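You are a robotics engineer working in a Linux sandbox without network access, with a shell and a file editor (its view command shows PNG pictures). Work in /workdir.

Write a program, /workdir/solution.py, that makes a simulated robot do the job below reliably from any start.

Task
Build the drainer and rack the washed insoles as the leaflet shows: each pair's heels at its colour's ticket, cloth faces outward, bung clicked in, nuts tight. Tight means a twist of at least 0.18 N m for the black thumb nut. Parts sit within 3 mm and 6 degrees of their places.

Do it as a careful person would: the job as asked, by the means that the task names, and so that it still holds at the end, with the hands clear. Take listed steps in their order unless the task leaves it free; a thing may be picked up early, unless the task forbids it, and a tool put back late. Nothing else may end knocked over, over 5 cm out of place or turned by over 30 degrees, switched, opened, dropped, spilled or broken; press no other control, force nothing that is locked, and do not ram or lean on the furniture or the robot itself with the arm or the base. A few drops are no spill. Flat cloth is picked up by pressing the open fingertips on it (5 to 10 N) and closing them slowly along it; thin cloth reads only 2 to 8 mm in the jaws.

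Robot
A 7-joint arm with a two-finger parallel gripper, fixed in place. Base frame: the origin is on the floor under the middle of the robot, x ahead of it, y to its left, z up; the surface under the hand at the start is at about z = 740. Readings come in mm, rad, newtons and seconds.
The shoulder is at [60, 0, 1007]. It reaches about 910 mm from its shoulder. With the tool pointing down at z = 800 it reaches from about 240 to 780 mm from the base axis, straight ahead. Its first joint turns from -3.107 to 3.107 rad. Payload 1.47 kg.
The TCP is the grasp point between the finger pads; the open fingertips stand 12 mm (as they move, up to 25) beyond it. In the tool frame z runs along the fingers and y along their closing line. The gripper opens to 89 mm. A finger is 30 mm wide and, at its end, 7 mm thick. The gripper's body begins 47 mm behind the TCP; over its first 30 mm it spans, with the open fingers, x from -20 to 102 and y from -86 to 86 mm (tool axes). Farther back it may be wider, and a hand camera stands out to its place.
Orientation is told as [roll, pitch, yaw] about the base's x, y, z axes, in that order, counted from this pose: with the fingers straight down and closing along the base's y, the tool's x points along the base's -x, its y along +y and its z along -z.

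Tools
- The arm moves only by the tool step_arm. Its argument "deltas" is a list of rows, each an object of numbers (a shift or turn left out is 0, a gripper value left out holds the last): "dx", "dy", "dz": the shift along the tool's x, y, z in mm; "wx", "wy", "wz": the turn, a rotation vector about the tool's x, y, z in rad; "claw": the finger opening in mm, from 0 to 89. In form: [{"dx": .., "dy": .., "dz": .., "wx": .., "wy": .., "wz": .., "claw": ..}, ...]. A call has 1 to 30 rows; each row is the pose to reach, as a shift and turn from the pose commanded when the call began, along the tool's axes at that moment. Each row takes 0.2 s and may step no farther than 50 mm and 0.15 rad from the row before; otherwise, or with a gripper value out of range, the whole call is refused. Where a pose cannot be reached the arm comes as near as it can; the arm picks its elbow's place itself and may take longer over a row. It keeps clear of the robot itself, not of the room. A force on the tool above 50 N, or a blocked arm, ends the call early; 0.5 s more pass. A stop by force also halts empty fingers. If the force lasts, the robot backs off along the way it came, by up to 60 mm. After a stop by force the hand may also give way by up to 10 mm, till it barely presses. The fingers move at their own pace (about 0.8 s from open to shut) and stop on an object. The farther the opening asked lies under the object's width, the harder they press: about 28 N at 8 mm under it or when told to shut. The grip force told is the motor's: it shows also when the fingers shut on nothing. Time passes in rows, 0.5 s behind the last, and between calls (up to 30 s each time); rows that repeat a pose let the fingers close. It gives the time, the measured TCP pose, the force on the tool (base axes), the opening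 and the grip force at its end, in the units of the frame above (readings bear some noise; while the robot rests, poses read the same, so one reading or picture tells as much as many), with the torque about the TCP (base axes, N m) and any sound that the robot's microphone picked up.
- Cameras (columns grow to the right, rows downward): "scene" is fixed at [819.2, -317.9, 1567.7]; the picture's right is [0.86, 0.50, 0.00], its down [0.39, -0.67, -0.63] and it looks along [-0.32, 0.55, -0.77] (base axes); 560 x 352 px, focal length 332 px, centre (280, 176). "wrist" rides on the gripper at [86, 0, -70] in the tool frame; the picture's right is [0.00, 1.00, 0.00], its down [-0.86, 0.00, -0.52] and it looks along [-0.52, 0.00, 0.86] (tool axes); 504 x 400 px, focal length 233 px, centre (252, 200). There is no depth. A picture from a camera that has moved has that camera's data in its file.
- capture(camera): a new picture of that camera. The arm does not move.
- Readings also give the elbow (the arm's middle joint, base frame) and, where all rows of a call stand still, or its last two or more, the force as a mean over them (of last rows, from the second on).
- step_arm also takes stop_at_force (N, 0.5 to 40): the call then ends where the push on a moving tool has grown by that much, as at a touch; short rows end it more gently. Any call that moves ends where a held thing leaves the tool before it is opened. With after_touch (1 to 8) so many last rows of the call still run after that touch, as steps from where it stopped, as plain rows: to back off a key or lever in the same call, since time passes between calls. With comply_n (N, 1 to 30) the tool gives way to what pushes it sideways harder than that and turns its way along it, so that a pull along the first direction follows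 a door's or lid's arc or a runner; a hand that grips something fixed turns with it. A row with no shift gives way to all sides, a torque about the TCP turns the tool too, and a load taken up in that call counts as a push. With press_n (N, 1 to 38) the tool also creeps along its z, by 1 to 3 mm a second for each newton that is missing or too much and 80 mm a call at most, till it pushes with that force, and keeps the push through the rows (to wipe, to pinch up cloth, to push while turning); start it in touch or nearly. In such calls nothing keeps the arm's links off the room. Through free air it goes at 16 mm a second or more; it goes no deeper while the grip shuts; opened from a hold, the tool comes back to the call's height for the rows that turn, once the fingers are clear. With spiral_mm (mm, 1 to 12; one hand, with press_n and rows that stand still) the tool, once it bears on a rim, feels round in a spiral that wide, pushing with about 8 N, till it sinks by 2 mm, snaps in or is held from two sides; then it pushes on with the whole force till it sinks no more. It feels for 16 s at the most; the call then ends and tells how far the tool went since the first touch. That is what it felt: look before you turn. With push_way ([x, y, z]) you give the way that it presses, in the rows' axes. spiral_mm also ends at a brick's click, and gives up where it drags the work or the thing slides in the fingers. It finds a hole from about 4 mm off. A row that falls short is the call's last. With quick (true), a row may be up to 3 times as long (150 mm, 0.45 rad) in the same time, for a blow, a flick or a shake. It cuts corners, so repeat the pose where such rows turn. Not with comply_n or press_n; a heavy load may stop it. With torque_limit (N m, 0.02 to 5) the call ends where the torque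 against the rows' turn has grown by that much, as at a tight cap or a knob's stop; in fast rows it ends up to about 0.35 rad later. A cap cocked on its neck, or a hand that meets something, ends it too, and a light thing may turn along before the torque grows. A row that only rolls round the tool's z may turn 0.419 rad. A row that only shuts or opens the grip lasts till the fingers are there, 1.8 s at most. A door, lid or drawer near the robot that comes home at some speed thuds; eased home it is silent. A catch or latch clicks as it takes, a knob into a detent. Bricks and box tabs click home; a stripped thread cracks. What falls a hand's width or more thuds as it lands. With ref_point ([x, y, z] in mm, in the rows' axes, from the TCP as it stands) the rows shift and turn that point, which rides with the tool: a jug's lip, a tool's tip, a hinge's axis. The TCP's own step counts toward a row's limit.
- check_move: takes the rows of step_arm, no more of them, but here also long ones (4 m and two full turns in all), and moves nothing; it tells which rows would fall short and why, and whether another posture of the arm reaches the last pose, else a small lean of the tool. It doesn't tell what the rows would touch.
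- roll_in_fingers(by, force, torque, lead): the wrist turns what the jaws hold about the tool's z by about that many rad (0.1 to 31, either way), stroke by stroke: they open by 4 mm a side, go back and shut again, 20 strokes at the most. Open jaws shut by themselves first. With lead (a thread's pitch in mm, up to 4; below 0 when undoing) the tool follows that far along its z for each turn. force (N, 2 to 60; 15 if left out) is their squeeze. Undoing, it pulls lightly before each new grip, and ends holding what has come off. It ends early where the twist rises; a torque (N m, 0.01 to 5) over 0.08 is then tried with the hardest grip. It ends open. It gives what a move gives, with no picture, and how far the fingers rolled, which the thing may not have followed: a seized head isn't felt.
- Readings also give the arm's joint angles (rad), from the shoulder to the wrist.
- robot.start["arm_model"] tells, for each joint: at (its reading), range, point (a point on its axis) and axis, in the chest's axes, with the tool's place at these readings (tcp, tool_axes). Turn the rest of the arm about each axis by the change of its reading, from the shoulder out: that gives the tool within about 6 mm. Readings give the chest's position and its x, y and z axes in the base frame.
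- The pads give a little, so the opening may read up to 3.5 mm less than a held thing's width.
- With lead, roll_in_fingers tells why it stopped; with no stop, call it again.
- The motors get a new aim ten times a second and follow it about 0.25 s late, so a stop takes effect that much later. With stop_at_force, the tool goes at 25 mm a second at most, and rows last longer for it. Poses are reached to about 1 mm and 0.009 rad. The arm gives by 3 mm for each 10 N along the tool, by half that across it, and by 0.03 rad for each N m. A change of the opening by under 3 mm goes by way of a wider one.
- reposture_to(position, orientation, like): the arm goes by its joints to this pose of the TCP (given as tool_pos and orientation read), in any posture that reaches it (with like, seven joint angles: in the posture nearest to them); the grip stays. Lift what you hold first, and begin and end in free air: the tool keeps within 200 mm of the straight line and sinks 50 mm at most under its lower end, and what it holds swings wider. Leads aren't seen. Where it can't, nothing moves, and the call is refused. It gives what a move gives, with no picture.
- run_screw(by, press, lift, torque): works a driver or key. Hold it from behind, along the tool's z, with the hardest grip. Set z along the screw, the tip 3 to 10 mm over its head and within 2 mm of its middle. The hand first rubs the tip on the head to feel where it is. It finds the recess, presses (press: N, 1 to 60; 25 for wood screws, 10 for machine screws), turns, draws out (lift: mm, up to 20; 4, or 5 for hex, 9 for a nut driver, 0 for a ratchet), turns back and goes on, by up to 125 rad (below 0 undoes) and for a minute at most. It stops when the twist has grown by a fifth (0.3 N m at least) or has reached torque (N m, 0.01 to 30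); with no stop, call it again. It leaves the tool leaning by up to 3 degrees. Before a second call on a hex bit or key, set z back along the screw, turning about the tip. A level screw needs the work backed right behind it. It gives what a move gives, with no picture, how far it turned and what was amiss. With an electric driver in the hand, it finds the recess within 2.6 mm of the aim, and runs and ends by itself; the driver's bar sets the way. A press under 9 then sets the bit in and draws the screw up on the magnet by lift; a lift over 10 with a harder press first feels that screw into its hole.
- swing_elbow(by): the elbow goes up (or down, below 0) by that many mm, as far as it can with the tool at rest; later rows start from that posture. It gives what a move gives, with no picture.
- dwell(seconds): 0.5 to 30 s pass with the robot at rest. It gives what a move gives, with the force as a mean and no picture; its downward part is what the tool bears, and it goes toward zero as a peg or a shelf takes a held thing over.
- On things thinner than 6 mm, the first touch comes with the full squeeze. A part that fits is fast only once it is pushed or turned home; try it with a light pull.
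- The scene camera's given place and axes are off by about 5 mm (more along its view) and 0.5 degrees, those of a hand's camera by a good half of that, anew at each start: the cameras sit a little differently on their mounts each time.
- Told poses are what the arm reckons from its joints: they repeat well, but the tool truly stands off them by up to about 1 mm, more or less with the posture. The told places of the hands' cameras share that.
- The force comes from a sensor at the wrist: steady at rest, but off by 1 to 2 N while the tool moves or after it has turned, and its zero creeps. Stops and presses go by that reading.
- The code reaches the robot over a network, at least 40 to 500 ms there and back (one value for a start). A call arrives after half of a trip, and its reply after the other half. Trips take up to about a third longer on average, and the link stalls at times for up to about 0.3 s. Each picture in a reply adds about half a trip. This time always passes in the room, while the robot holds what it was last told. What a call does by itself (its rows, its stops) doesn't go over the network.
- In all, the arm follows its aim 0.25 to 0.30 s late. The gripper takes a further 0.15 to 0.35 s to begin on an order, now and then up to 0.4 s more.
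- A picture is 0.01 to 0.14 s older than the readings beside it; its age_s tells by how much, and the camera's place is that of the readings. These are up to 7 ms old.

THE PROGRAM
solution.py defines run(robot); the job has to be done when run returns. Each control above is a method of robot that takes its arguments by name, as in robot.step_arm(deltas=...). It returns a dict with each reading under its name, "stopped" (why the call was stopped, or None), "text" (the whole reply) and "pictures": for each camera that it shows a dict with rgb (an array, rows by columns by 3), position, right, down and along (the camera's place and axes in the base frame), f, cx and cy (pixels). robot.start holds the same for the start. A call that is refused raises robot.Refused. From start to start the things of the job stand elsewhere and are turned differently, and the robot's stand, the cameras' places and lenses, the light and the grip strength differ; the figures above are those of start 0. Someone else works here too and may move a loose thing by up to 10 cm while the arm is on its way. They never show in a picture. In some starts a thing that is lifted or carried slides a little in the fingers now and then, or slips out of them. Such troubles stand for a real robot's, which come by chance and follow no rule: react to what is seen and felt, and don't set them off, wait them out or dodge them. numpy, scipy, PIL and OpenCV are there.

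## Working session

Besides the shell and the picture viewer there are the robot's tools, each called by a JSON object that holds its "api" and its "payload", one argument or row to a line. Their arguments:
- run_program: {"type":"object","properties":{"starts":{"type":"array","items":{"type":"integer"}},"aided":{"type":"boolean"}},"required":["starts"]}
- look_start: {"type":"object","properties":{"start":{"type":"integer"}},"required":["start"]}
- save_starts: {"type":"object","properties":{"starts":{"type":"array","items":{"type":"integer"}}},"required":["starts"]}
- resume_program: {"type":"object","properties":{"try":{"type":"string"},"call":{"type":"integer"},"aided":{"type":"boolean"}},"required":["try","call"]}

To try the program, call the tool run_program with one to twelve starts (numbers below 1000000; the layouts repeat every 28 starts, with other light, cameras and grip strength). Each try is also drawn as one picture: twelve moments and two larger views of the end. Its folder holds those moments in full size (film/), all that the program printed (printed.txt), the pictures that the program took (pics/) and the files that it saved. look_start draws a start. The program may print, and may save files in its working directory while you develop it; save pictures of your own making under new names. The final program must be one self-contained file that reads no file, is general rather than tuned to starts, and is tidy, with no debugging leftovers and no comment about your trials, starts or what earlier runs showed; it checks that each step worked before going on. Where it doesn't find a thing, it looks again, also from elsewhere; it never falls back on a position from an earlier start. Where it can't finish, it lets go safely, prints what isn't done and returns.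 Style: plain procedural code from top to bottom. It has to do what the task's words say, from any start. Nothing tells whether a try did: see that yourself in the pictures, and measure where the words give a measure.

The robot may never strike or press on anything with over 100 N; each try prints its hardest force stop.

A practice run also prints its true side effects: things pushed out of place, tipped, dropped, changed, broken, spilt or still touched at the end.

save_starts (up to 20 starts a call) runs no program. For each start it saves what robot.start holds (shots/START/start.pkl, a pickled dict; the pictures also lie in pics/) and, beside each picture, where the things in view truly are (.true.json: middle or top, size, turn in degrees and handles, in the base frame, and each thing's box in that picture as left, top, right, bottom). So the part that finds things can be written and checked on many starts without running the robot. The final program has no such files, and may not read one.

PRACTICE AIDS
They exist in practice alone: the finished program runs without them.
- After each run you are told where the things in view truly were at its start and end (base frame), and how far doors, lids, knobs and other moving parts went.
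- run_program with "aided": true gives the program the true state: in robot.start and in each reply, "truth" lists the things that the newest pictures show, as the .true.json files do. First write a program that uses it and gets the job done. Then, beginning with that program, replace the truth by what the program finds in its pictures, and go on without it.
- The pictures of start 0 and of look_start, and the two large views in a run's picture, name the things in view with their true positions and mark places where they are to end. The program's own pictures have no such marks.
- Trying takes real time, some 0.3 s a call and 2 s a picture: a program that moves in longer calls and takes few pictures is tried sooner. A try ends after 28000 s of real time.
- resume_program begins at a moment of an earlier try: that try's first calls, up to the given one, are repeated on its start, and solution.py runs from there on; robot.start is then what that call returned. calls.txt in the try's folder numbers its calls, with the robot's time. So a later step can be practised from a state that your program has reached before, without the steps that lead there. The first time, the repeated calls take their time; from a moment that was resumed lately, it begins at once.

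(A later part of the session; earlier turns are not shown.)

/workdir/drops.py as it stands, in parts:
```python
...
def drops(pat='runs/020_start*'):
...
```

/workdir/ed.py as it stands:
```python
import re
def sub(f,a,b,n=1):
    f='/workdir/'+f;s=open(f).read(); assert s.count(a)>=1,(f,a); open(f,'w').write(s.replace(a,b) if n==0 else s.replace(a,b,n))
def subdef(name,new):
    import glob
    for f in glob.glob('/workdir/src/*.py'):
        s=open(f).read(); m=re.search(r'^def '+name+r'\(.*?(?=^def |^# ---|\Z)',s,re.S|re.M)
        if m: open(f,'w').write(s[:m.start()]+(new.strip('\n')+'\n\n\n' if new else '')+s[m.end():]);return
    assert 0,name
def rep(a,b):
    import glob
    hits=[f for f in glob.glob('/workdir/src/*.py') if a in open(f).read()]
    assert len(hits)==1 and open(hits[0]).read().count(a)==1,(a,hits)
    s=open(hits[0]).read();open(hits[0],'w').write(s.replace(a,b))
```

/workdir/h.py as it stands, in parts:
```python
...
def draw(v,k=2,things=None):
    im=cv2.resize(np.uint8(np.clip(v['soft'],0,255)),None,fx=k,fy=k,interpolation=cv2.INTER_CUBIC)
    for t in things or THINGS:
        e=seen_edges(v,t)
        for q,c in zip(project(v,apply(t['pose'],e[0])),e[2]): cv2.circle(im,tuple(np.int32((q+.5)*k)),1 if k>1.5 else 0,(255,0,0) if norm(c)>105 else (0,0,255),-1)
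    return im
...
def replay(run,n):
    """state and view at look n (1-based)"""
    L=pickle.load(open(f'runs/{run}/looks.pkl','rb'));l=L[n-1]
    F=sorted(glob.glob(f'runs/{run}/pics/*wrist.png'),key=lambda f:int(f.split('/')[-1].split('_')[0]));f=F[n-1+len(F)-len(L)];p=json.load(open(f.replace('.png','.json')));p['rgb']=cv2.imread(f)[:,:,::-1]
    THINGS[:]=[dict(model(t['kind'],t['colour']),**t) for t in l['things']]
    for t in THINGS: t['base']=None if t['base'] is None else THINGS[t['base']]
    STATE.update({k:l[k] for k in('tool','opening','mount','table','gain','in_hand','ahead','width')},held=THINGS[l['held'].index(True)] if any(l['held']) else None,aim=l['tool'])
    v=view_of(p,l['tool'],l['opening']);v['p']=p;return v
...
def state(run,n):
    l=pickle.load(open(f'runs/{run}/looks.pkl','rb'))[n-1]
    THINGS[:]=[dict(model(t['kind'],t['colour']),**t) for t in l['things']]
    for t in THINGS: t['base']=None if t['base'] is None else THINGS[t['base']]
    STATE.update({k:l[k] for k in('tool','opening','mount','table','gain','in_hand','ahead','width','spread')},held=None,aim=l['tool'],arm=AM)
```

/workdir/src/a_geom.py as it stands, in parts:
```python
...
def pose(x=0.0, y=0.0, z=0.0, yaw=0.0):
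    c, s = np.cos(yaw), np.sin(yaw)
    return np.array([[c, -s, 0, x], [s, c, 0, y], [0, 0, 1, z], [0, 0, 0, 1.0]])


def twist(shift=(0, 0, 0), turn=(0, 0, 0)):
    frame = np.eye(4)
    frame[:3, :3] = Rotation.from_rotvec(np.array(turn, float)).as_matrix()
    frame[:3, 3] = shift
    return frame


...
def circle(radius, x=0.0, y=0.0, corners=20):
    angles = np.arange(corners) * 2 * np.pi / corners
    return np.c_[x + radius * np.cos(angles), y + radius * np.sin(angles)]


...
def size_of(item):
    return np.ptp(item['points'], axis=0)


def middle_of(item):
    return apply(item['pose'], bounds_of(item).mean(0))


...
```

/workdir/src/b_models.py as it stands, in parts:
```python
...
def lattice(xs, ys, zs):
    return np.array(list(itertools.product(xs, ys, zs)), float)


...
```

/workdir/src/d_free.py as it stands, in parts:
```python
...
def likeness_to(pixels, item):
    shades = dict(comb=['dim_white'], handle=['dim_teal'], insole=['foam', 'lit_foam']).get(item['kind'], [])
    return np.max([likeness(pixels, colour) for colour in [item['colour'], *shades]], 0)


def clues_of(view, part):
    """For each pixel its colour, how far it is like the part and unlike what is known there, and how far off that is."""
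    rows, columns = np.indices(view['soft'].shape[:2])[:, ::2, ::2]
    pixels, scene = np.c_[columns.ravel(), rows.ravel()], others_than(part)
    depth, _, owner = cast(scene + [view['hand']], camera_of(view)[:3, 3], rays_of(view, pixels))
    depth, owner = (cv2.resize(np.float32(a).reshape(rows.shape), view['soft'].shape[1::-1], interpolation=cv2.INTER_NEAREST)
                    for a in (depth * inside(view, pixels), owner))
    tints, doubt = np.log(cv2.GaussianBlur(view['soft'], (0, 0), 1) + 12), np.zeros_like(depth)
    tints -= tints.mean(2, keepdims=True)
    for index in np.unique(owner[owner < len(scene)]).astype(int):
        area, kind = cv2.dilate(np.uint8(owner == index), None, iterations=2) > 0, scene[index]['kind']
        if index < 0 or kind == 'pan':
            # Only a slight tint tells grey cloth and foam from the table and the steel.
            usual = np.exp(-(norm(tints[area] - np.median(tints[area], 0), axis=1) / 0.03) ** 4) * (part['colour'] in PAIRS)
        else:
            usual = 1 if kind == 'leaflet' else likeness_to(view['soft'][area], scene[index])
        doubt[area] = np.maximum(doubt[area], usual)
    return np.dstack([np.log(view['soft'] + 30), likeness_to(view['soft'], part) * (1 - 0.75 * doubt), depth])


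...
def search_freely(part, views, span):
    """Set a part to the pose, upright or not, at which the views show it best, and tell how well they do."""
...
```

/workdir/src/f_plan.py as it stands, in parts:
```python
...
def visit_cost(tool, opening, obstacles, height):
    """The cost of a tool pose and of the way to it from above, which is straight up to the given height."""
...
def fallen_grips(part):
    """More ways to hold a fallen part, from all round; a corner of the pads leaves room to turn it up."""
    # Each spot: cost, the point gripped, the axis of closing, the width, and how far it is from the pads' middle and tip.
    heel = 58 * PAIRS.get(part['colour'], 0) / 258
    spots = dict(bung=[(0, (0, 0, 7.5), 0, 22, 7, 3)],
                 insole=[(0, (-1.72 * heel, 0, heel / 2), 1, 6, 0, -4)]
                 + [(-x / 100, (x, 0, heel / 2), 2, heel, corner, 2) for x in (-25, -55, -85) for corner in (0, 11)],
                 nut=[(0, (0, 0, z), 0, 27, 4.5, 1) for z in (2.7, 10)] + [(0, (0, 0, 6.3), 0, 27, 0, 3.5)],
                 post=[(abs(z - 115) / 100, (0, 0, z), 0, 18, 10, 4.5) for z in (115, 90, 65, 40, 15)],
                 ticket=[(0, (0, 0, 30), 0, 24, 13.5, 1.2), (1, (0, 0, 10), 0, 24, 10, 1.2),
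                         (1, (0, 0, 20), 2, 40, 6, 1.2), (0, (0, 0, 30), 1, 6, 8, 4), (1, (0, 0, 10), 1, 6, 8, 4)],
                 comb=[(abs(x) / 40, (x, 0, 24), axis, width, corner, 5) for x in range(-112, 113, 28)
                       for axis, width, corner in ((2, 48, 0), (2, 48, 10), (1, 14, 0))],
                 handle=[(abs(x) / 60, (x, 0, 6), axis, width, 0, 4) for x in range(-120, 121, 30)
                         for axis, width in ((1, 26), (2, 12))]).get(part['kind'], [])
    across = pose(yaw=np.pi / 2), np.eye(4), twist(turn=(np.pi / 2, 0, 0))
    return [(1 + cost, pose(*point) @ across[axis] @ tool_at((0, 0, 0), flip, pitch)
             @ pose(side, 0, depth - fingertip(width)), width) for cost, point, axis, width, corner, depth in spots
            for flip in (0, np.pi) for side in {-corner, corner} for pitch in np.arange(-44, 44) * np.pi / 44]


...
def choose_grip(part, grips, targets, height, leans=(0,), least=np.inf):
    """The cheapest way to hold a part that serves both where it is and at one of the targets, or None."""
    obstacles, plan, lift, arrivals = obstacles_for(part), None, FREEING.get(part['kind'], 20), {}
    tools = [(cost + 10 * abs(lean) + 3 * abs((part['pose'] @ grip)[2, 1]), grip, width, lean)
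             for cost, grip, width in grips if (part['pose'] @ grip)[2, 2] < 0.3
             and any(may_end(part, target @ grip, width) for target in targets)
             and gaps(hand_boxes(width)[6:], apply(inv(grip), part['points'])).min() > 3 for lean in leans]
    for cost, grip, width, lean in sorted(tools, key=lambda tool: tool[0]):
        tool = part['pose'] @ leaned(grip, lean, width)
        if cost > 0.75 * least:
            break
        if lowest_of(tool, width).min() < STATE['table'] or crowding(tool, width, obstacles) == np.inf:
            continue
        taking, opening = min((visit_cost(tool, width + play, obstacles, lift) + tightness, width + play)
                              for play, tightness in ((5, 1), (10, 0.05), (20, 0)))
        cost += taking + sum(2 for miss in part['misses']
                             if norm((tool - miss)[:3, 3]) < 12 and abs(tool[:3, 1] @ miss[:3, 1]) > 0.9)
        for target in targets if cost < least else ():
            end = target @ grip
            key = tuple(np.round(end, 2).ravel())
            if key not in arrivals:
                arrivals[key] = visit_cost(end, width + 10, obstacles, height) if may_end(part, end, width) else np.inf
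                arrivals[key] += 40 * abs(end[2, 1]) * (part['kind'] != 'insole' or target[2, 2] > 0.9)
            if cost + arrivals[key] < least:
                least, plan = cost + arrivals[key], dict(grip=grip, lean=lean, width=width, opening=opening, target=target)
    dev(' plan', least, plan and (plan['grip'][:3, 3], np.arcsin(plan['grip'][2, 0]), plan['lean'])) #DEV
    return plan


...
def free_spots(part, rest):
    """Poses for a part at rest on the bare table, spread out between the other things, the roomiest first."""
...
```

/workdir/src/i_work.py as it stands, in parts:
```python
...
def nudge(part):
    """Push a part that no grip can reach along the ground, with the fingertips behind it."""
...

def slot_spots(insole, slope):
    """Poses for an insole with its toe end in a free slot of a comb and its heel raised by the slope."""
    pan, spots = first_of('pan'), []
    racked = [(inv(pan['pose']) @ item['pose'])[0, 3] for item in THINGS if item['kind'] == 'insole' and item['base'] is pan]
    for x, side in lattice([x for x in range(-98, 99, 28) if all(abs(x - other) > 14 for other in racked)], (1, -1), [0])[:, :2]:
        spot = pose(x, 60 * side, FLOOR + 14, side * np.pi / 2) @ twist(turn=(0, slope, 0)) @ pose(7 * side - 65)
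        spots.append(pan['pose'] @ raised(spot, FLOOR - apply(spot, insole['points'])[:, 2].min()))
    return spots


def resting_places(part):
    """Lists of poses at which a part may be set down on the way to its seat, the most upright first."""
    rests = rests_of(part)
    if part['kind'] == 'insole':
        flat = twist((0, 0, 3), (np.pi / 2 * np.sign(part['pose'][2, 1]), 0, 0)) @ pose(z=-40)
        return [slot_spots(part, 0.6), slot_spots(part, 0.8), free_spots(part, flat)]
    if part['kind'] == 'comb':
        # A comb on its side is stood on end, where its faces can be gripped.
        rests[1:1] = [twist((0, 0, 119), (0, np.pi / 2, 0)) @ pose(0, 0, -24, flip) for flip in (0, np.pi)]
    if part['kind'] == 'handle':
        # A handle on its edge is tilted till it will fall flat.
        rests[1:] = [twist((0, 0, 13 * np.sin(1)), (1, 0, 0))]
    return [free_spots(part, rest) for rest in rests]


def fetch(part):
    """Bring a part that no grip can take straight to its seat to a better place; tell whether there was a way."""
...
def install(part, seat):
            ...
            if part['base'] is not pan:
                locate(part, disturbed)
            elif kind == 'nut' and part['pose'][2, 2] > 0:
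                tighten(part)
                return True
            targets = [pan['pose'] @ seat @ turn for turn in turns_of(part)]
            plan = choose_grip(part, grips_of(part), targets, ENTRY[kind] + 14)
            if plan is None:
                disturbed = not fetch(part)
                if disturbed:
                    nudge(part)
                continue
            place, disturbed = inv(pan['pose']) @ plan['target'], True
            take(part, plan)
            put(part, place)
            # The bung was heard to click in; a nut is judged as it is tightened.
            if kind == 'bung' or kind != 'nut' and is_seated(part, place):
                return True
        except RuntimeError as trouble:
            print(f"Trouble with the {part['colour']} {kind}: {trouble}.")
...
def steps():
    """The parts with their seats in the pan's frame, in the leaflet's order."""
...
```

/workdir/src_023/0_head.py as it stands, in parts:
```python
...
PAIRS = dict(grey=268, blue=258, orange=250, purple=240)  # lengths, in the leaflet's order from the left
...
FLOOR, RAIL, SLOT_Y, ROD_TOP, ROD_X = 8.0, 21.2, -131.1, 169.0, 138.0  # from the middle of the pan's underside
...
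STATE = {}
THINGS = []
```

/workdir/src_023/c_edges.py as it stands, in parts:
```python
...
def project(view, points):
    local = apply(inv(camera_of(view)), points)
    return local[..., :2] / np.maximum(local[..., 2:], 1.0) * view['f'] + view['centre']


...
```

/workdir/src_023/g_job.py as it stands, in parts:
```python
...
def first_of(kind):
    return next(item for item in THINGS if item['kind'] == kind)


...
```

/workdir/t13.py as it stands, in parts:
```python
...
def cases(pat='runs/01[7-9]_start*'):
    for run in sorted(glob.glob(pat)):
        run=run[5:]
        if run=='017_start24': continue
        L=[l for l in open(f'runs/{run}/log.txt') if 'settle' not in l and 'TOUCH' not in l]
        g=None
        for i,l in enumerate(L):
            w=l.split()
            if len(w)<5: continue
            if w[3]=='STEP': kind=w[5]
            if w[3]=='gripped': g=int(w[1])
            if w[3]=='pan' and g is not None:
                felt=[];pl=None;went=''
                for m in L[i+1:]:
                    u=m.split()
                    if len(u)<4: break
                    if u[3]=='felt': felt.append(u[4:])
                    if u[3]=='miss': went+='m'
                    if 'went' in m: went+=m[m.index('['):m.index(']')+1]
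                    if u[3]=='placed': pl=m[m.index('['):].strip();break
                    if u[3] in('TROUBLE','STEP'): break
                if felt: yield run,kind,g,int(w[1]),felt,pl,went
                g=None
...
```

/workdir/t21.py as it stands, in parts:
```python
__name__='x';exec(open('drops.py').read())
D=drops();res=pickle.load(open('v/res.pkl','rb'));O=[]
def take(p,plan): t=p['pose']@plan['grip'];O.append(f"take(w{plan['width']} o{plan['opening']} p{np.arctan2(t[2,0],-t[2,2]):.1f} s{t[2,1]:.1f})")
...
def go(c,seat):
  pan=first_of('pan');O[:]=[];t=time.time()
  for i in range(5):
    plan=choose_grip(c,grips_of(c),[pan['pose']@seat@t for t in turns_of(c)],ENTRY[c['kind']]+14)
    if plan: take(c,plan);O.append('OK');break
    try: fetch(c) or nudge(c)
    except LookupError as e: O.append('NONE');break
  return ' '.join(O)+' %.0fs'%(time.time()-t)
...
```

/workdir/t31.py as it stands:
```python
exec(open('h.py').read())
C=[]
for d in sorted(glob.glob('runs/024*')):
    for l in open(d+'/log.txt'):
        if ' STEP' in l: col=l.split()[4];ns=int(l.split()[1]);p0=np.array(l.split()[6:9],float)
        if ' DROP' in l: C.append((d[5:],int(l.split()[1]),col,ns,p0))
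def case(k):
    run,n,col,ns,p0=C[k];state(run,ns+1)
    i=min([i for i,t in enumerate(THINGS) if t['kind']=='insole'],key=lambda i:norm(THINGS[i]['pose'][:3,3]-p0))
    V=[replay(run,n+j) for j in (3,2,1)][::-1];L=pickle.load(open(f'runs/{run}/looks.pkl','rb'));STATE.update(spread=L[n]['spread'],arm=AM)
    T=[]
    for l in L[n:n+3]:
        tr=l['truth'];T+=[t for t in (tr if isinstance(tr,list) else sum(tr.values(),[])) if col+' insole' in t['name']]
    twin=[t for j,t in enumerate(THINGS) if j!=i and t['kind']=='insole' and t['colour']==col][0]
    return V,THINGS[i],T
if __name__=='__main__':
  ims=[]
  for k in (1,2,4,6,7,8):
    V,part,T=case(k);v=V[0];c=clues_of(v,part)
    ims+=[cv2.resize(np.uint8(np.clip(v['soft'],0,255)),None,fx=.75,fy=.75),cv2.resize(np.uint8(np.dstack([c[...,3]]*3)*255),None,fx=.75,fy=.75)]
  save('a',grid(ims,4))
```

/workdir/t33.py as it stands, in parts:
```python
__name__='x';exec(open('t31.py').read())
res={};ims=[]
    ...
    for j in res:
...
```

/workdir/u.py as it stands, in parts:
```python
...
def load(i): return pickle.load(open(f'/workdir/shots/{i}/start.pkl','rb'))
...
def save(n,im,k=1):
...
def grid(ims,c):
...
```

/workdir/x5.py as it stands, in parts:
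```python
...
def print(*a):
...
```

{"api": "run_program", "payload": {
  "starts": [131,132,133,134,136,137],
  "aided": true
}}

```text
start 131: the program ran to its end; ended at 1257 s after 779 calls; force stops 0; side effects: none; picture: runs/025_start131/film.png
truly, at the start (base frame, mm): drainer pan middle [509.0, -52.0, 824.0], turned -88.0 degrees; slotted comb middle [505.0, -263.0, 764.0], turned -2.0 degrees; slotted comb middle [513.0, -300.0, 764.0], turned 0.0 degrees; washed grey insole middle [489.0, 248.0, 792.0], turned -92.0 degrees; washed grey insole middle [491.0, 332.0, 792.0], turned -92.0 degrees; grey ticket middle [313.0, -311.0, 764.0], turned -88.0 degrees; washed blue insole middle [488.0, 192.0, 791.0], turned -92.0 degrees; washed blue insole middle [493.0, 388.0, 791.0], turned -92.0 degrees; blue ticket middle [311.0, -223.0, 764.0], turned -88.0 degrees; washed orange insole middle [491.0, 304.0, 789.0], turned -92.0 degrees; washed orange insole middle [488.0, 220.0, 789.0], turned -92.0 degrees; orange ticket middle [314.0, -354.0, 764.0], turned -88.0 degrees; washed purple insole middle [492.0, 360.0, 788.0], turned -92.0 degrees; washed purple insole middle [490.0, 276.0, 788.0], turned -92.0 degrees; purple ticket middle [312.0, -267.0, 764.0], turned -88.0 degrees; carrying handle middle [592.0, -348.0, 746.0], turned -175.0 degrees
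truly, at the end (base frame, mm): drainer pan middle [510.0, -52.0, 824.0], turned -88.0 degrees; slotted comb middle [396.0, -26.0, 772.0], turned -88.0 degrees; slotted comb middle [569.0, -49.0, 772.0], turned -88.0 degrees; washed grey insole middle [528.0, 54.0, 809.0], turned -97.0 degrees; washed grey insole middle [518.0, 28.0, 805.0], turned -97.0 degrees; grey ticket middle [375.0, 27.0, 770.0], turned 92.0 degrees; washed blue insole middle [520.0, -28.0, 802.0], turned -98.0 degrees; blue ticket middle [377.0, -28.0, 770.0], turned -88.0 degrees; washed orange insole middle [519.0, -56.0, 800.0], turned -98.0 degrees; washed orange insole middle [527.0, -149.0, 799.0], turned -88.0 degrees; orange ticket middle [379.0, -84.0, 770.0], turned -88.0 degrees; washed purple insole middle [492.0, 360.0, 788.0], turned -92.0 degrees; washed purple insole middle [490.0, 276.0, 788.0], turned -92.0 degrees; purple ticket middle [381.0, -141.0, 770.0], turned -88.0 degrees; carrying handle middle [592.0, -348.0, 746.0], turned -175.0 degrees; handle post middle [543.0, -419.0, 817.0], turned -86.0 degrees
FAILED blue insole
FAILED orange insole

start 132: the program ran to its end; ended at 1316 s after 726 calls; force stops 0; side effects: none; picture: runs/025_start132/film.png
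truly, at the start (base frame, mm): drainer pan middle [331.0, 394.0, 824.0], turned -44.0 degrees; slotted comb middle [511.0, 259.0, 764.0], turned -131.0 degrees; slotted comb middle [490.0, 520.0, 764.0], turned 126.0 degrees; washed grey insole middle [173.0, 656.0, 792.0], turned -28.0 degrees; washed grey insole middle [99.0, 696.0, 792.0], turned -28.0 degrees; grey ticket middle [461.0, 74.0, 764.0], turned -38.0 degrees; washed blue insole middle [223.0, 629.0, 791.0], turned -28.0 degrees; washed blue insole middle [50.0, 723.0, 791.0], turned -28.0 degrees; blue ticket middle [392.0, 128.0, 764.0], turned -38.0 degrees; washed orange insole middle [124.0, 683.0, 789.0], turned -28.0 degrees; washed orange insole middle [198.0, 643.0, 789.0], turned -28.0 degrees; orange ticket middle [496.0, 47.0, 764.0], turned -38.0 degrees; washed purple insole middle [75.0, 709.0, 788.0], turned -28.0 degrees; washed purple insole middle [149.0, 669.0, 788.0], turned -28.0 degrees; purple ticket middle [427.0, 101.0, 764.0], turned -38.0 degrees; carrying handle middle [570.0, 247.0, 746.0], turned 44.0 degrees
truly, at the end (base frame, mm): drainer pan middle [331.0, 394.0, 824.0], turned -44.0 degrees; slotted comb middle [372.0, 436.0, 772.0], turned -44.0 degrees; slotted comb middle [288.0, 350.0, 772.0], turned 136.0 degrees; washed grey insole middle [143.0, 572.0, 818.0], turned -39.0 degrees; washed grey insole middle [183.0, 625.0, 826.0], turned -39.0 degrees; grey ticket middle [178.0, 357.0, 770.0], turned 137.0 degrees; washed blue insole middle [174.0, 600.0, 791.0], turned -41.0 degrees; washed blue insole middle [24.0, 729.0, 791.0], turned -41.0 degrees; blue ticket middle [219.0, 317.0, 770.0], turned 136.0 degrees; washed orange insole middle [87.0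, 675.0, 789.0], turned -41.0 degrees; washed orange insole middle [149.0, 623.0, 789.0], turned -41.0 degrees; orange ticket middle [260.0, 279.0, 770.0], turned 136.0 degrees; washed purple insole middle [45.0, 711.0, 788.0], turned -41.0 degrees; washed purple insole middle [109.0, 657.0, 788.0], turned -41.0 degrees; purple ticket middle [301.0, 240.0, 770.0], turned -44.0 degrees; carrying handle middle [570.0, 247.0, 746.0], turned 44.0 degrees
FAILED grey insole
FAILED grey insole

start 133: the program ran to its end; ended at 1357 s after 800 calls; force stops 0; side effects: none; picture: runs/025_start133/film.png
truly, at the start (base frame, mm): drainer pan middle [472.0, -57.0, 824.0], turned -175.0 degrees; slotted comb middle [509.0, -252.0, 764.0], turned 0.0 degrees; slotted comb middle [600.0, -290.0, 764.0], turned 178.0 degrees; washed grey insole middle [501.0, 266.0, 792.0], turned -89.0 degrees; washed grey insole middle [499.0, 350.0, 792.0], turned -89.0 degrees; grey ticket middle [335.0, -368.0, 764.0], turned -76.0 degrees; washed blue insole middle [502.0, 210.0, 791.0], turned -89.0 degrees; washed blue insole middle [497.0, 406.0, 791.0], turned -89.0 degrees; blue ticket middle [315.0, -282.0, 764.0], turned -76.0 degrees; washed orange insole middle [499.0, 322.0, 789.0], turned -89.0 degrees; washed orange insole middle [501.0, 238.0, 789.0], turned -89.0 degrees; orange ticket middle [346.0, -411.0, 764.0], turned -76.0 degrees; washed purple insole middle [498.0, 378.0, 788.0], turned -89.0 degrees; washed purple insole middle [500.0, 294.0, 788.0], turned -89.0 degrees; purple ticket middle [325.0, -325.0, 764.0], turned -76.0 degrees; carrying handle middle [636.0, -373.0, 746.0], turned -2.0 degrees
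truly, at the end (base frame, mm): drainer pan middle [472.0, -57.0, 824.0], turned -175.0 degrees; slotted comb middle [467.0, 4.0, 772.0], turned 5.0 degrees; slotted comb middle [477.0, -116.0, 772.0], turned -175.0 degrees; washed grey insole middle [571.0, -64.0, 806.0], turned -175.0 degrees; washed grey insole middle [544.0, -67.0, 806.0], turned -175.0 degrees; washed blue insole middle [449.0, 107.0, 771.0], turned -91.0 degrees; washed blue insole middle [487.0, -71.0, 805.0], turned -176.0 degrees; blue ticket middle [489.0, 77.0, 770.0], turned 5.0 degrees; washed orange insole middle [505.0, 210.0, 804.0], turned -94.0 degrees; washed orange insole middle [494.0, 192.0, 789.0], turned -94.0 degrees; orange ticket middle [434.0, 72.0, 770.0], turned 5.0 degrees; washed purple insole middle [504.0, 332.0, 788.0], turned -94.0 degrees; washed purple insole middle [498.0, 252.0, 788.0], turned -94.0 degrees; purple ticket middle [379.0, 68.0, 770.0], turned 4.0 degrees; carrying handle middle [636.0, -373.0, 746.0], turned -2.0 degrees; handle post middle [602.0, -440.0, 817.0], turned -85.0 degrees
FAILED blue insole
FAILED orange insole

start 134: the program ran to its end; ended at 1324 s after 801 calls; force stops 0; side effects: none; picture: runs/025_start134/film.png
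truly, at the start (base frame, mm): drainer pan middle [441.0, 105.0, 824.0], turned -88.0 degrees; slotted comb middle [446.0, -83.0, 764.0], turned -2.0 degrees; slotted comb middle [513.0, -150.0, 764.0], turned 0.0 degrees; washed grey insole middle [478.0, 398.0, 792.0], turned -82.0 degrees; washed grey insole middle [467.0, 481.0, 792.0], turned -82.0 degrees; grey ticket middle [348.0, -249.0, 764.0], turned -90.0 degrees; washed blue insole middle [486.0, 342.0, 791.0], turned -82.0 degrees; washed blue insole middle [460.0, 537.0, 791.0], turned -82.0 degrees; blue ticket middle [347.0, -161.0, 764.0], turned -90.0 degrees; washed orange insole middle [471.0, 453.0, 789.0], turned -82.0 degrees; washed orange insole middle [482.0, 370.0, 789.0], turned -82.0 degrees; orange ticket middle [348.0, -293.0, 764.0], turned -90.0 degrees; washed purple insole middle [464.0, 509.0, 788.0], turned -82.0 degrees; washed purple insole middle [475.0, 426.0, 788.0], turned -82.0 degrees; purple ticket middle [347.0, -205.0, 764.0], turned -90.0 degrees; carrying handle middle [567.0, -196.0, 746.0], turned 2.0 degrees
truly, at the end (base frame, mm): drainer pan middle [503.0, 83.0, 824.0], turned -102.0 degrees; slotted comb middle [561.0, 71.0, 772.0], turned 78.0 degrees; slotted comb middle [444.0, 95.0, 772.0], turned 78.0 degrees; washed grey insole middle [538.0, 177.0, 806.0], turned -102.0 degrees; washed grey insole middle [530.0, 149.0, 806.0], turned -102.0 degrees; grey ticket middle [391.0, 192.0, 770.0], turned 78.0 degrees; washed blue insole middle [532.0, 286.0, 743.0], turned 133.0 degrees; washed blue insole middle [453.0, 528.0, 819.0], turned -92.0 degrees; blue ticket middle [380.0, 137.0, 770.0], turned 78.0 degrees; washed orange insole middle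 [421.0, 559.0, 789.0], turned -94.0 degrees; washed orange insole middle [414.0, 476.0, 789.0], turned -94.0 degrees; orange ticket middle [368.0, 82.0, 770.0], turned 78.0 degrees; washed purple insole middle [425.0, 612.0, 788.0], turned -94.0 degrees; washed purple insole middle [419.0, 526.0, 788.0], turned -94.0 degrees; purple ticket middle [357.0, 27.0, 770.0], turned 78.0 degrees; carrying handle middle [567.0, -196.0, 746.0], turned 2.0 degrees
FAILED blue insole
FAILED blue insole

start 136: the program ran to its end; ended at 776 s after 424 calls; force stops 0; side effects: none; picture: runs/025_start136/film.png
truly, at the start (base frame, mm): drainer pan middle [521.0, 400.0, 824.0], turned 44.0 degrees; slotted comb middle [639.0, 250.0, 764.0], turned 48.0 degrees; slotted comb middle [678.0, 192.0, 764.0], turned 54.0 degrees; washed grey insole middle [243.0, 534.0, 792.0], turned -57.0 degrees; washed grey insole middle [198.0, 605.0, 792.0], turned -57.0 degrees; grey ticket middle [569.0, 25.0, 764.0], turned -47.0 degrees; washed blue insole middle [273.0, 487.0, 791.0], turned -57.0 degrees; washed blue insole middle [168.0, 653.0, 791.0], turned -57.0 degrees; blue ticket middle [508.0, 90.0, 764.0], turned -47.0 degrees; washed orange insole middle [213.0, 582.0, 789.0], turned -57.0 degrees; washed orange insole middle [258.0, 511.0, 789.0], turned -57.0 degrees; orange ticket middle [599.0, -7.0, 764.0], turned -47.0 degrees; washed purple insole middle [183.0, 629.0, 788.0], turned -57.0 degrees; washed purple insole middle [228.0, 558.0, 788.0], turned -57.0 degrees; purple ticket middle [539.0, 57.0, 764.0], turned -47.0 degrees; carrying handle middle [734.0, 159.0, 746.0], turned 48.0 degrees
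truly, at the end (base frame, mm): drainer pan middle [521.0, 400.0, 824.0], turned 44.0 degrees; slotted comb middle [564.0, 357.0, 772.0], turned 45.0 degrees; slotted comb middle [481.0, 442.0, 772.0], turned 44.0 degrees; washed grey insole middle [552.0, 429.0, 806.0], turned -136.0 degrees; washed grey insole middle [434.0, 556.0, 769.0], turned -165.0 degrees; grey ticket middle [554.0, 246.0, 770.0], turned 44.0 degrees; washed blue insole middle [273.0, 487.0, 791.0], turned -58.0 degrees; washed blue insole middle [169.0, 652.0, 791.0], turned -58.0 degrees; blue ticket middle [594.0, 286.0, 770.0], turned 44.0 degrees; washed orange insole middle [213.0, 582.0, 789.0], turned -58.0 degrees; washed orange insole middle [259.0, 511.0, 789.0], turned -58.0 degrees; orange ticket middle [633.0, 325.0, 770.0], turned 45.0 degrees; washed purple insole middle [184.0, 629.0, 788.0], turned -58.0 degrees; washed purple insole middle [228.0, 558.0, 788.0], turned -58.0 degrees; purple ticket middle [674.0, 365.0, 770.0], turned 44.0 degrees; carrying handle middle [734.0, 159.0, 746.0], turned 48.0 degrees
FAILED grey insole
FAILED grey insole

start 137: the program ran to its end; ended at 1769 s after 986 calls; force stops 0; side effects: none; picture: runs/025_start137/film.png
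truly, at the start (base frame, mm): drainer pan middle [359.0, 438.0, 824.0], turned -42.0 degrees; slotted comb middle [498.0, 289.0, 764.0], turned 41.0 degrees; slotted comb middle [409.0, 86.0, 764.0], turned 137.0 degrees; washed grey insole middle [162.0, 652.0, 792.0], turned -42.0 degrees; washed grey insole middle [100.0, 708.0, 792.0], turned -42.0 degrees; grey ticket middle [451.0, 108.0, 764.0], turned -45.0 degrees; washed blue insole middle [204.0, 614.0, 791.0], turned -42.0 degrees; washed blue insole middle [58.0, 745.0, 791.0], turned -42.0 degrees; blue ticket middle [389.0, 171.0, 764.0], turned -45.0 degrees; washed orange insole middle [121.0, 689.0, 789.0], turned -42.0 degrees; washed orange insole middle [183.0, 633.0, 789.0], turned -42.0 degrees; orange ticket middle [482.0, 77.0, 764.0], turned -45.0 degrees; washed purple insole middle [79.0, 726.0, 788.0], turned -42.0 degrees; washed purple insole middle [141.0, 670.0, 788.0], turned -42.0 degrees; purple ticket middle [420.0, 140.0, 764.0], turned -45.0 degrees; carrying handle middle [589.0, 278.0, 746.0], turned 51.0 degrees
truly, at the end (base frame, mm): drainer pan middle [359.0, 438.0, 824.0], turned -42.0 degrees; slotted comb middle [400.0, 482.0, 772.0], turned 138.0 degrees; slotted comb middle [317.0, 393.0, 772.0], turned -42.0 degrees; washed grey insole middle [298.0, 513.0, 806.0], turned -43.0 degrees; washed grey insole middle [293.0, 571.0, 815.0], turned -27.0 degrees; grey ticket middle [208.0, 397.0, 770.0], turned 138.0 degrees; washed blue insole middle [337.0, 476.0, 805.0], turned -43.0 degrees; washed blue insole middle [358.0, 459.0, 805.0], turned -43.0 degrees; blue ticket middle [250.0, 359.0, 770.0], turned 138.0 degrees; washed orange insole middle [379.0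, 439.0, 803.0], turned -43.0 degrees; washed orange insole middle [330.0, 624.0, 806.0], turned -27.0 degrees; orange ticket middle [291.0, 321.0, 770.0], turned 138.0 degrees; washed purple insole middle [79.0, 726.0, 788.0], turned -42.0 degrees; washed purple insole middle [141.0, 670.0, 788.0], turned -42.0 degrees; purple ticket middle [332.0, 284.0, 770.0], turned -42.0 degrees; carrying handle middle [589.0, 278.0, 746.0], turned 51.0 degrees
FAILED grey insole
FAILED orange insole
```

```bash
cd /workdir; export OMP_NUM_THREADS=1; python - <<'E'
s=open('/workdir/K').read()
s=s.replace("""    if b.startswith('close'): b=f'#{w[1]} '+b[6:]
""","""    if b.startswith('close'): b=f'#{w[1]} '+b[6:].split(')')[0].split()[-1]
    if b.startswith('FETCH'): b='F'+b.split()[5]
    if b.startswith('DROP'): b='D'
    if b.startswith('ERR'):
        v=[float(x) for x in re.findall(r'-?[\\d.]+',b)];b=f'e{max(map(abs,v[:3])):.0f} t{v[3]:.0f}'+(f'/{v[4]:.0f}' if len(v)>4 and abs(v[3]-v[4])>3 else '')
    if b.startswith('placed'): b='placed'+b[6:11]
    b=b.replace('the fingers ','').replace('it is ','').replace('set down','sd').replace('did not get hold of it','no hold')
""")
open('/workdir/K','w').write(s)
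E
for s in 131 132 133 134 136 137; do echo == $s; ./K 025_start$s '; D' 420; done
```

```text
== 131
243 grey insole; g 5.70; D; #52 1.06; e0 t16; g 5.70; home 0.14; placed 0.74
311 grey insole; g 5.70; D; #64 1.04; e1 t0; g 5.70; home 0.48; placed 0.69
377 blue insole; g 5.70; D; #76 1.11; e1 t71; GAVE UP no way to grip the blue insole was found; FAILED
417 blue insole; g 5.70; D; #84 1.05; e1 t11; g 5.70; home 0.53; placed 0.67
483 orange insole; g 5.70; D; #96 0.44; #102 0.69; #108 0.48; e2 t27/33; g 5.90; home -0.55; placed 0.73
602 orange insole; g 5.70; D; #120 0.47; #126 0.47; #132 0.66; e0 t131; F0.83; g 58; sd 16; g 5.70; !a move fell short; !it slipped out of the fingers; #142 1.23; e1 t88; F0.83; g 57; sd 4.96; FAILED
== 132
243 grey insole; g 5.50; D; #52 0.97; e1 t93; F0.83; g 60; sd 11; g 5.50; !the way down was stopped; sd 52; !not where it was; #72 0.47; #78 0.42; #84 0.38; #90 0.54; #96 0.60; e344 t24/10; !not where it was; FAILED
498 grey insole; g 5.50; D; #105 0.63; #114 0.44; e6 t20/25; g 11; !no hold; #124 0.80; e1 t25; g 10; !no hold; #131 0.78; #137 0.97; e1 t24; g 11; !no hold; #144 0.85; e1 t24; g 11; !no hold; FAILED
== 133
310 grey insole; g 5.60; D; #66 0.86; e1 t85; F0.83; g 60; sd 3.12; #74 1.09; e1 t0; g 5.60; home -0.33; placed 0.56
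421 grey insole; g 5.60; D; #86 0.98; e0 t75; F0.83; g 61; sd 26; #94 0.91; e0 t90; F0.83; g 60; sd 11; #102 1.10; e1 t0; g 5.60; home -0.30; placed 0.62
572 blue insole; g 5.60; D; #114 1.11; e1 t74; F0.00; !met something; #121 1.07; e1 t75; GAVE UP no way to grip the blue insole was found; FAILED
649 blue insole; g 5.60; D; #129 0.90; e1 t88; F0.83; g 58; sd 1.17; #137 0.88; e1 t0; g 5.60; home -0.16; placed 0.58
758 orange insole; g 5.60; D; #149 0.97; e1 t20; GAVE UP no way to grip the orange insole was found; FAILED
== 134
291 grey insole; g 5.60; D; #59 1.03; e1 t20; g 5.60; home -0.78; placed 0.62
359 grey insole; g 5.60; D; #71 0.96; e1 t0; g 5.60; home 0.38; placed 0.75
425 blue insole; g 5.60; D; #83 1.12; e1 t69; NUDGE [19 1.5] 0.00 -1.57 0.10; #89 1.07; e1 t69; NUDGE [19 1.47] 0.00 -1.57 0.10; #95 1.08; e1 t69; NUDGE [19 1.49] 0.00 -1.57 0.10; #101 1.08; e1 t69; NUDGE [19 1.5] 0.00 -1.57 0.10; FAILED
565 blue insole; g 5.60; D; #109 1.11; e1 t26; F0.83; g 5.60; sd 4.18; g 5.60; home 48; !it did not go home; sd 49; !not where it was; #124 1.09; e1 t0; g 5.60; GAVE UP no pan was found; FAILED; sd 54
== 136
261 grey insole; g 5.60; D; #59 1.02; e0 t104; F0.83; g 60; sd -0.18; F0.83; !not where it was; #68 1.21; e1 t16; F0.83; g 5.60; sd 13; g 0.00; !no hold; FAILED
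381 grey insole; g 5.60; D; #79 0.92; e1 t118; GAVE UP no way to grip the grey insole was found; FAILED
== 137
242 grey insole; g 5.80; D; #52 0.51; #58 1.06; e1 t0; g 5.80; home -0.85; placed 0.73
338 grey insole; g 5.80; D; #70 0.53; #76 0.47; #88 0.48; #94 0.48; #100 0.44; #106 0.34; GAVE UP the grey insole was not found again; FAILED
530 blue insole; g 5.80; D; #117 0.47; #123 1.05; e1 t0; g 5.80; home -0.66; placed 0.72
624 blue insole; g 5.80; D; #135 1.13; e1 t13; g 5.80; home -0.46; placed 0.69
690 orange insole; g 5.80; D; #147 1.25; e1 t0; g 5.80; home 0.04; placed 0.77
756 orange insole; g 5.80; D; #159 0.56; #165 0.50; #177 0.37; e54 t15/50; g 11; !no hold; #184 0.91; e1 t21; g 11; !no hold; #191 0.90; e2 t20; g 11; !no hold; #198 0.90; e1 t19; g 10; !no hold; FAILED
```

```bash
cd /workdir && export OMP_NUM_THREADS=1; cat > v2.py <<'E'
import sys,cv2
from u import save,grid
ims=[]
for a in sys.argv[2:]:
    r,ns=a.split(':')
    for n in ns.split(','):
        im=cv2.resize(cv2.imread(f'runs/{r}/o{int(n):03d}.jpg')[:600,130:880,::-1],(450,360),interpolation=cv2.INTER_AREA);cv2.putText(im,f'{r[9:]} {n}',(5,15),0,.5,(255,0,0),1);ims.append(im)
save('a',grid(ims,int(sys.argv[1])))
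E
python v2.py 3 025_start131:76 025_start133:114,149 025_start134:83 025_start136:79 025_start137:70
```

```text
(no output)
```

View /workdir/v/a.png

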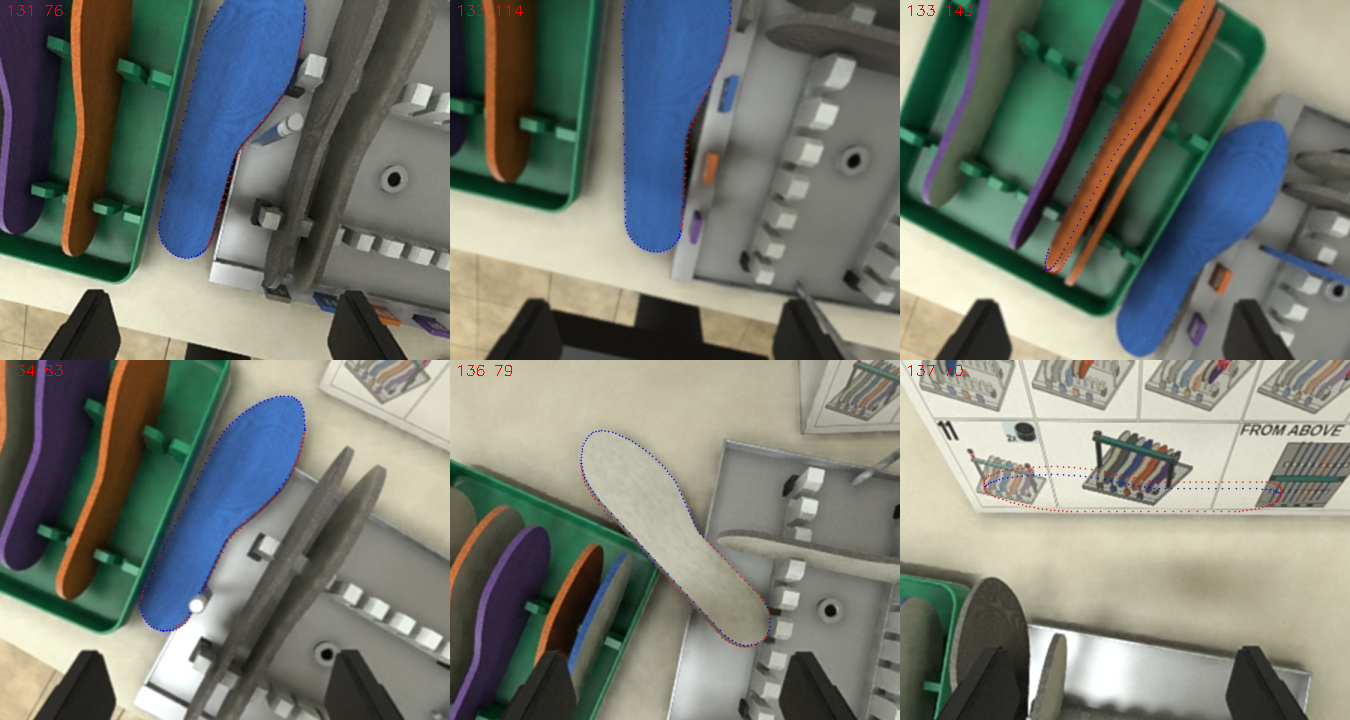

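```bash
cd /workdir && export OMP_NUM_THREADS=1; cat > e1.py <<'E'
from ed import *
subdef('slot_spots','''
def slot_spots(insole, slope):
    """Poses for an insole with one end in a free slot of a comb and the other end raised by the slope."""
    pan, spots = first_of('pan'), []
    racked = [(inv(pan['pose']) @ item['pose'])[0, 3] for item in THINGS if item['kind'] == 'insole' and item['base'] is pan]
    for x, side, end in lattice(range(-98, 99, 28), (1, -1), (1, -1)):
        if all(abs(x - other) > 14 for other in racked) and (slope or side == -1 == end):
            spots.append(pan['pose'] @ pose(x, 60 * side, FLOOR + 14 + 7 * slope, side * end * np.pi / 2)
                         @ twist(turn=(0, end * slope, 0)) @ pose(7 * side - 65 if end > 0 else 76))
    return spots
''')
rep("[slot_spots(part, 0.6), slot_spots(part, 0.8), free_spots(part, flat)]","[slot_spots(part, slope) for slope in (0, 0.6, 0.8)] + [free_spots(part, flat)]")
rep("""    heel = 58 * PAIRS.get(part['colour'], 0) / 258
""","""    size = PAIRS.get(part['colour'], 0) / 258
""")
rep("""                 insole=[(0, (-1.72 * heel, 0, heel / 2), 1, 6, 0, -4)]
                 + [(-x / 100, (x, 0, heel / 2), 2, heel, corner, 2) for x in (-25, -55, -85) for corner in (0, 11)],
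""","""                 insole=[(1, (x * size, 0, z * size), 1, 6, 0, -depth) for depth in (4, 18)
                         for x, z in ((-100, 29), (62, 56), (100, 48))] + [(2, (110 * size, 0, 46 * size), 2, 74 * size, 0, 2)]
                 + [(-x / 100, (x, 0, 29 * size), 2, 58 * size, corner, 2) for x in (-25, -55, -85) for corner in (0, 11)],
""")
rep("""                disturbed = not fetch(part)
                if disturbed:
                    nudge(part)
""","""                disturbed = kind == 'insole'  # it sinks into the slots as it is let go
                if not fetch(part):
                    nudge(part)
                    disturbed = True
""")
rep("""        taking, opening = min((visit_cost(tool, width + play, obstacles, lift) + tightness, width + play)""","""        taking, opening = min((visit_cost(tool, width + play, obstacles, lift) + tightness, min(width + play, 89))""")
E
python e1.py; cat > t36.py <<'E'
exec(open('h.py').read());a=sys.argv[1:];sys.argv=sys.argv[:1];exec(open('t21.py').read())
def take(p,plan): t=p['pose']@plan['grip'];O.append(f"take(w{plan['width']:.0f} o{plan['opening']:.0f} x{plan['grip'][0,3]:.0f} p{np.arctan2(t[2,0],-t[2,2]):.1f} s{t[2,1]:.1f})")
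def current(run,n):
    "index of the part being worked on at look n, and its step"
    st=[l.split() for l in open(f'runs/{run}/log.txt') if ' STEP' in l];st=[w for w in st if int(w[1])<n];w=st[-1]
    state(run,int(w[1])+1);p0=np.array(w[6:9],float)
    return min([i for i,t in enumerate(THINGS) if t['kind']==w[5]],key=lambda i:norm(THINGS[i]['pose'][:3,3]-p0)),len(st)-1
def refind(run,n):
    i,k=current(run,n);V=[replay(run,n-j) for j in (5,2,1,0)];state(run,n);part=THINGS[i]
    search_freely(part,V[1:]+V[:1],20+size_of(part).max()/2);return part,steps()[k][1]
if a and ':' in a[0]:
  for x in a:
    run,n=x.split(':');part,seat=refind(run,int(n))
    print(x,'%.0f'%np.degrees(np.arccos(min(part['pose'][2,2],1))),go(part,seat),flush=True)
E
cat > t37.py <<'E'
import sys;b=sys.argv[1:];sys.argv=sys.argv[:1];exec(open('t36.py').read())
ims=[]
for x in b:
    run,n=x.split(':');n=int(n);i,k=current(run,n);V=[replay(run,n+j) for j in (2,1,0)][::-1];part=THINGS[i]
    print(search_freely(part,V,140+size_of(part).max()/3),STATE['tried'][0][3:],middle_of(part),part['pose'][2])
    ims+=[draw(v,1,[part])[:300] for v in V]+[np.uint8(np.dstack([clues_of(v,part)[:300,:,3]]*3)*255) for v in V]
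save('a',grid(ims,3))
E
(timeout 560 python t36.py 025_start131:76 025_start133:114 025_start133:149 > v/a.txt 2>&1 & python t37.py 025_start137:65; timeout 500 python t36.py 025_start134:83 025_start136:79 > v/b.txt 2>&1; wait; cat v/a.txt v/b.txt)
```

```text
0.5806454529827186 (np.float64(0.27610337018272657), np.float64(0.435060118285703), np.float64(0.5806454529827186)) [482.95 670.02 799.57] [  0.08  -0.48   0.87 760.99]
025_start131:76 72 NONE 13s
025_start133:114 75 take(w58 o68 x-15 p0.0 s0.3) down(0.0,0) take(w58 o78 x-25 p0.0 s-0.0) down(0.0,0) take(w58 o68 x-25 p0.0 s-0.0) down(0.0,0) take(w58 o78 x-25 p0.0 s-0.0) down(0.0,0) take(w58 o78 x-25 p0.0 s-0.0) down(0.0,0) 47s
025_start133:149 20 take(w6 o26 x30 p0.0 s-0.3) OK 0s
025_start134:83 70 nudge[24  1] take(w74 o79 x112 p0.2 s-0.3) down(0.8,1) take(w6 o26 x60 p0.0 s0.0) OK 25s
025_start136:79 119 take(w6 o26 x-125 p-0.4 s-0.9) down(0.7,-1) take(w6 o26 x75 p0.0 s0.0) OK 21s
```

View /workdir/v/a.png

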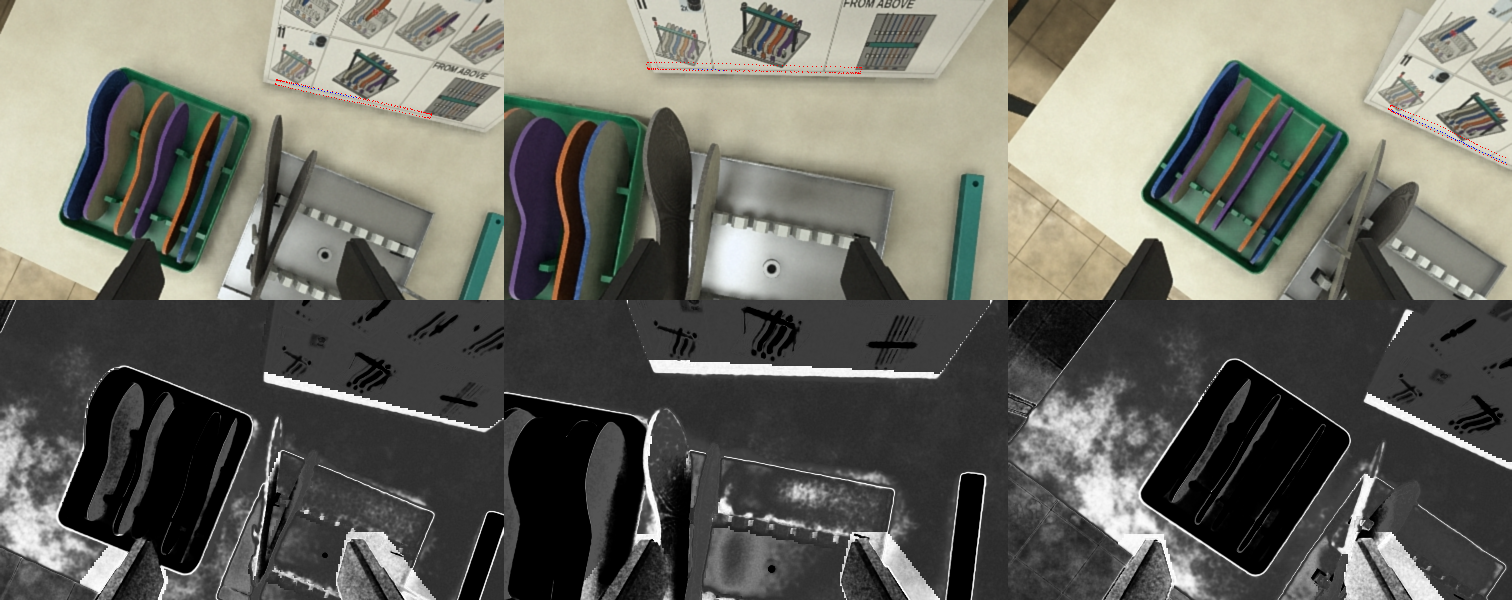

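```bash
cd /workdir && export OMP_NUM_THREADS=1; cat > e1.py <<'E'
from ed import *
rep("""(x, 0, 29 * size), 2, 58 * size, corner, 2) for x in (-25, -55, -85) for corner in (0, 11)],""","""(x, 0, 29 * size), 2, 58 * size, corner, 1.2) for x in (-25, -55, -85) for corner in (0, 13)],""")
rep("""    tints, doubt = np.log(cv2.GaussianBlur(view['soft'], (0, 0), 1) + 12), np.zeros_like(depth)
    tints -= tints.mean(2, keepdims=True)
    for index in np.unique(owner[owner < len(scene)]).astype(int):
        area, kind = cv2.dilate(np.uint8(owner == index), None, iterations=2) > 0, scene[index]['kind']
        if index < 0 or kind == 'pan':
            # Only a slight tint tells grey cloth and foam from the table and the steel.
            usual = np.exp(-(norm(tints[area] - np.median(tints[area], 0), axis=1) / 0.03) ** 4) * (part['colour'] in PAIRS)
""","""    shades, doubt = np.log(cv2.GaussianBlur(view['soft'], (0, 0), 1) + 12), np.zeros_like(depth)
    for index in np.unique(owner[owner < len(scene)]).astype(int):
        kind = 'table' if index < 0 else scene[index]['kind']
        area = cv2.dilate(np.uint8(owner == index), None, iterations=16 if kind == 'leaflet' else 2) > 0
        if kind in ('table', 'pan'):
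            # Only a slight tint or a deep shade tells grey cloth and foam from the table and the steel.
            change = shades[area] - np.median(shades[area], 0)
            usual = np.exp(-(change.std(1) / 0.017) ** 4 - (np.minimum(change.mean(1), 0) / 0.6) ** 4)
            usual *= part['colour'] in PAIRS
""")
rep("""            usual = 1 if kind == 'leaflet' else likeness_to(view['soft'][area], scene[index])
""","""            usual = np.maximum(likeness_to(view['soft'][area], scene[index]), (owner[area] == index) * (kind == 'leaflet'))
""")
E
python e1.py; (timeout 560 python t36.py 025_start133:114 > v/a.txt 2>&1;python t17.py "[7,8,9,14,29,38,39]" >> v/a.txt) & python t37.py 025_start137:65 025_start137:154 025_start131:91 025_start131:115 | sed 's/np.float64//g' | sed -E 's/([0-9]\.[0-9][0-9])[0-9]+/\1/g'; python t33.py; wait; cat v/a.txt
```

```text
0.73 ((0.45), (0.39), (0.73)) [290.38 571.66 807.68] [ -0.13  -0.27   0.95 765.6 ]
0.48 ((0.20), (0.33), (0.48)) [282.14 595.58 829.34] [  0.2    0.     0.98 789.  ]
0.51 ((0.27), (0.33), (0.51)) [553.06  77.35 827.31] [ -0.12  -0.33   0.94 788.75]
0.41 ((0.13), (0.41), (0.41)) [537.22 -87.67 822.72] [ -0.03  -0.67   0.74 792.21]
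0 131 [0.81 0.55 1.19] [ 0. -0.  0.] 6 7
1 131 [0.61 0.49 0.99] [ 0. -0.  1.] 0 0
2 132 [0.4  0.43 0.71] [ 4. -0.  4.] 31 23
3 132 [0.67 0.57 1.07] [0. 1. 0.] 92 94
4 133 [0.55 0.69 1.03] [ 1. -0. -1.] 85 83
5 133 [0.52 0.48 0.9 ] [ 1.  0. -2.] 8 8
6 133 [0.48 0.42 0.77] [ 0. -0.  1.] 81 80
7 134 [0.61 0.57 1.01] [ 1. -1. -0.] 105 106
8 134 [0.67 0.46 0.99] [ 1. -1.  0.] 95 97
9 135 [0.58 0.54 0.95] [0. 1. 0.] 119 120
10 135 [0.63 0.45 0.95] [-1.  0. -0.] 12 12
11 135 [0.53 0.63 0.98] [ 0.  1. -1.] 47 46
12 136 [0.62 0.57 1.02] [1. 1. 0.] 107 108
13 136 [0.38 0.4  0.66] [ 17.  -7. -28.] 49 57
025_start133:114 75 take(w58 o68 x-30 p-0.4 s0.3) down(0.0,0) take(w58 o78 x-90 p0.8 s0.0) down(0.8,-1) take(w6 o26 x75 p0.0 s0.0) OK 28s
7 grey ticket [0.4 0.4] [0.3  0.39 0.58] 49 | [-78. -52.  23.] 34 90 2s
8 blue ticket [0.52 0.21] [0.45 0.41 0.74] 3 | [-2. -2. -1.] 8 0 2s
9 orange ticket [0.39 0.46] [0.32 0.67 0.79] 12 | [ 1. -1.  0.] 65 66 2s
14 grey ticket [0.73 0.56] [0.7  0.51 1.12] 0 | [ 0.  0. -2.] 0 0 2s
29 grey ticket [0.64 0.46] [0.67 0.64 1.19] 1 | [0. 0. 0.] 90 90 2s
38 grey ticket [0.36 0.48] [0.24 0.31 0.45] 14 | [-14. -48.  30.] 18 90 2s
39 grey insole [0.28 0.44] [0.33 0.49 0.67] 4 | [ 3. -0. -2.] 35 41 3s
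```

```bash
cd /workdir && export OMP_NUM_THREADS=1; cat > t38.py <<'E'
__name__='x';exec(open('drops.py').read())
D=drops();res=pickle.load(open('v/res.pkl','rb'));ims=[]
for k in (7,38):
    d=D[k];v=replay(d['run'],d['n']+1);part=THINGS[d['i']]
    for j,e in enumerate(D[:k]):
        if e['run']==d['run'] and j in res: THINGS[e['i']]['pose']=res[j]
    a=np.uint8(np.clip(v['soft'],0,255));cv2.circle(a,tuple(np.int32(project(v,d['t']['centre']))),25,(255,0,0))
    ims+=[a[:280,60:440],np.uint8(np.dstack([clues_of(v,part)[:280,60:440,3]]*3)*255)]
save('a',grid(ims,4))
E
python t38.py
```

```text
(no output)
```

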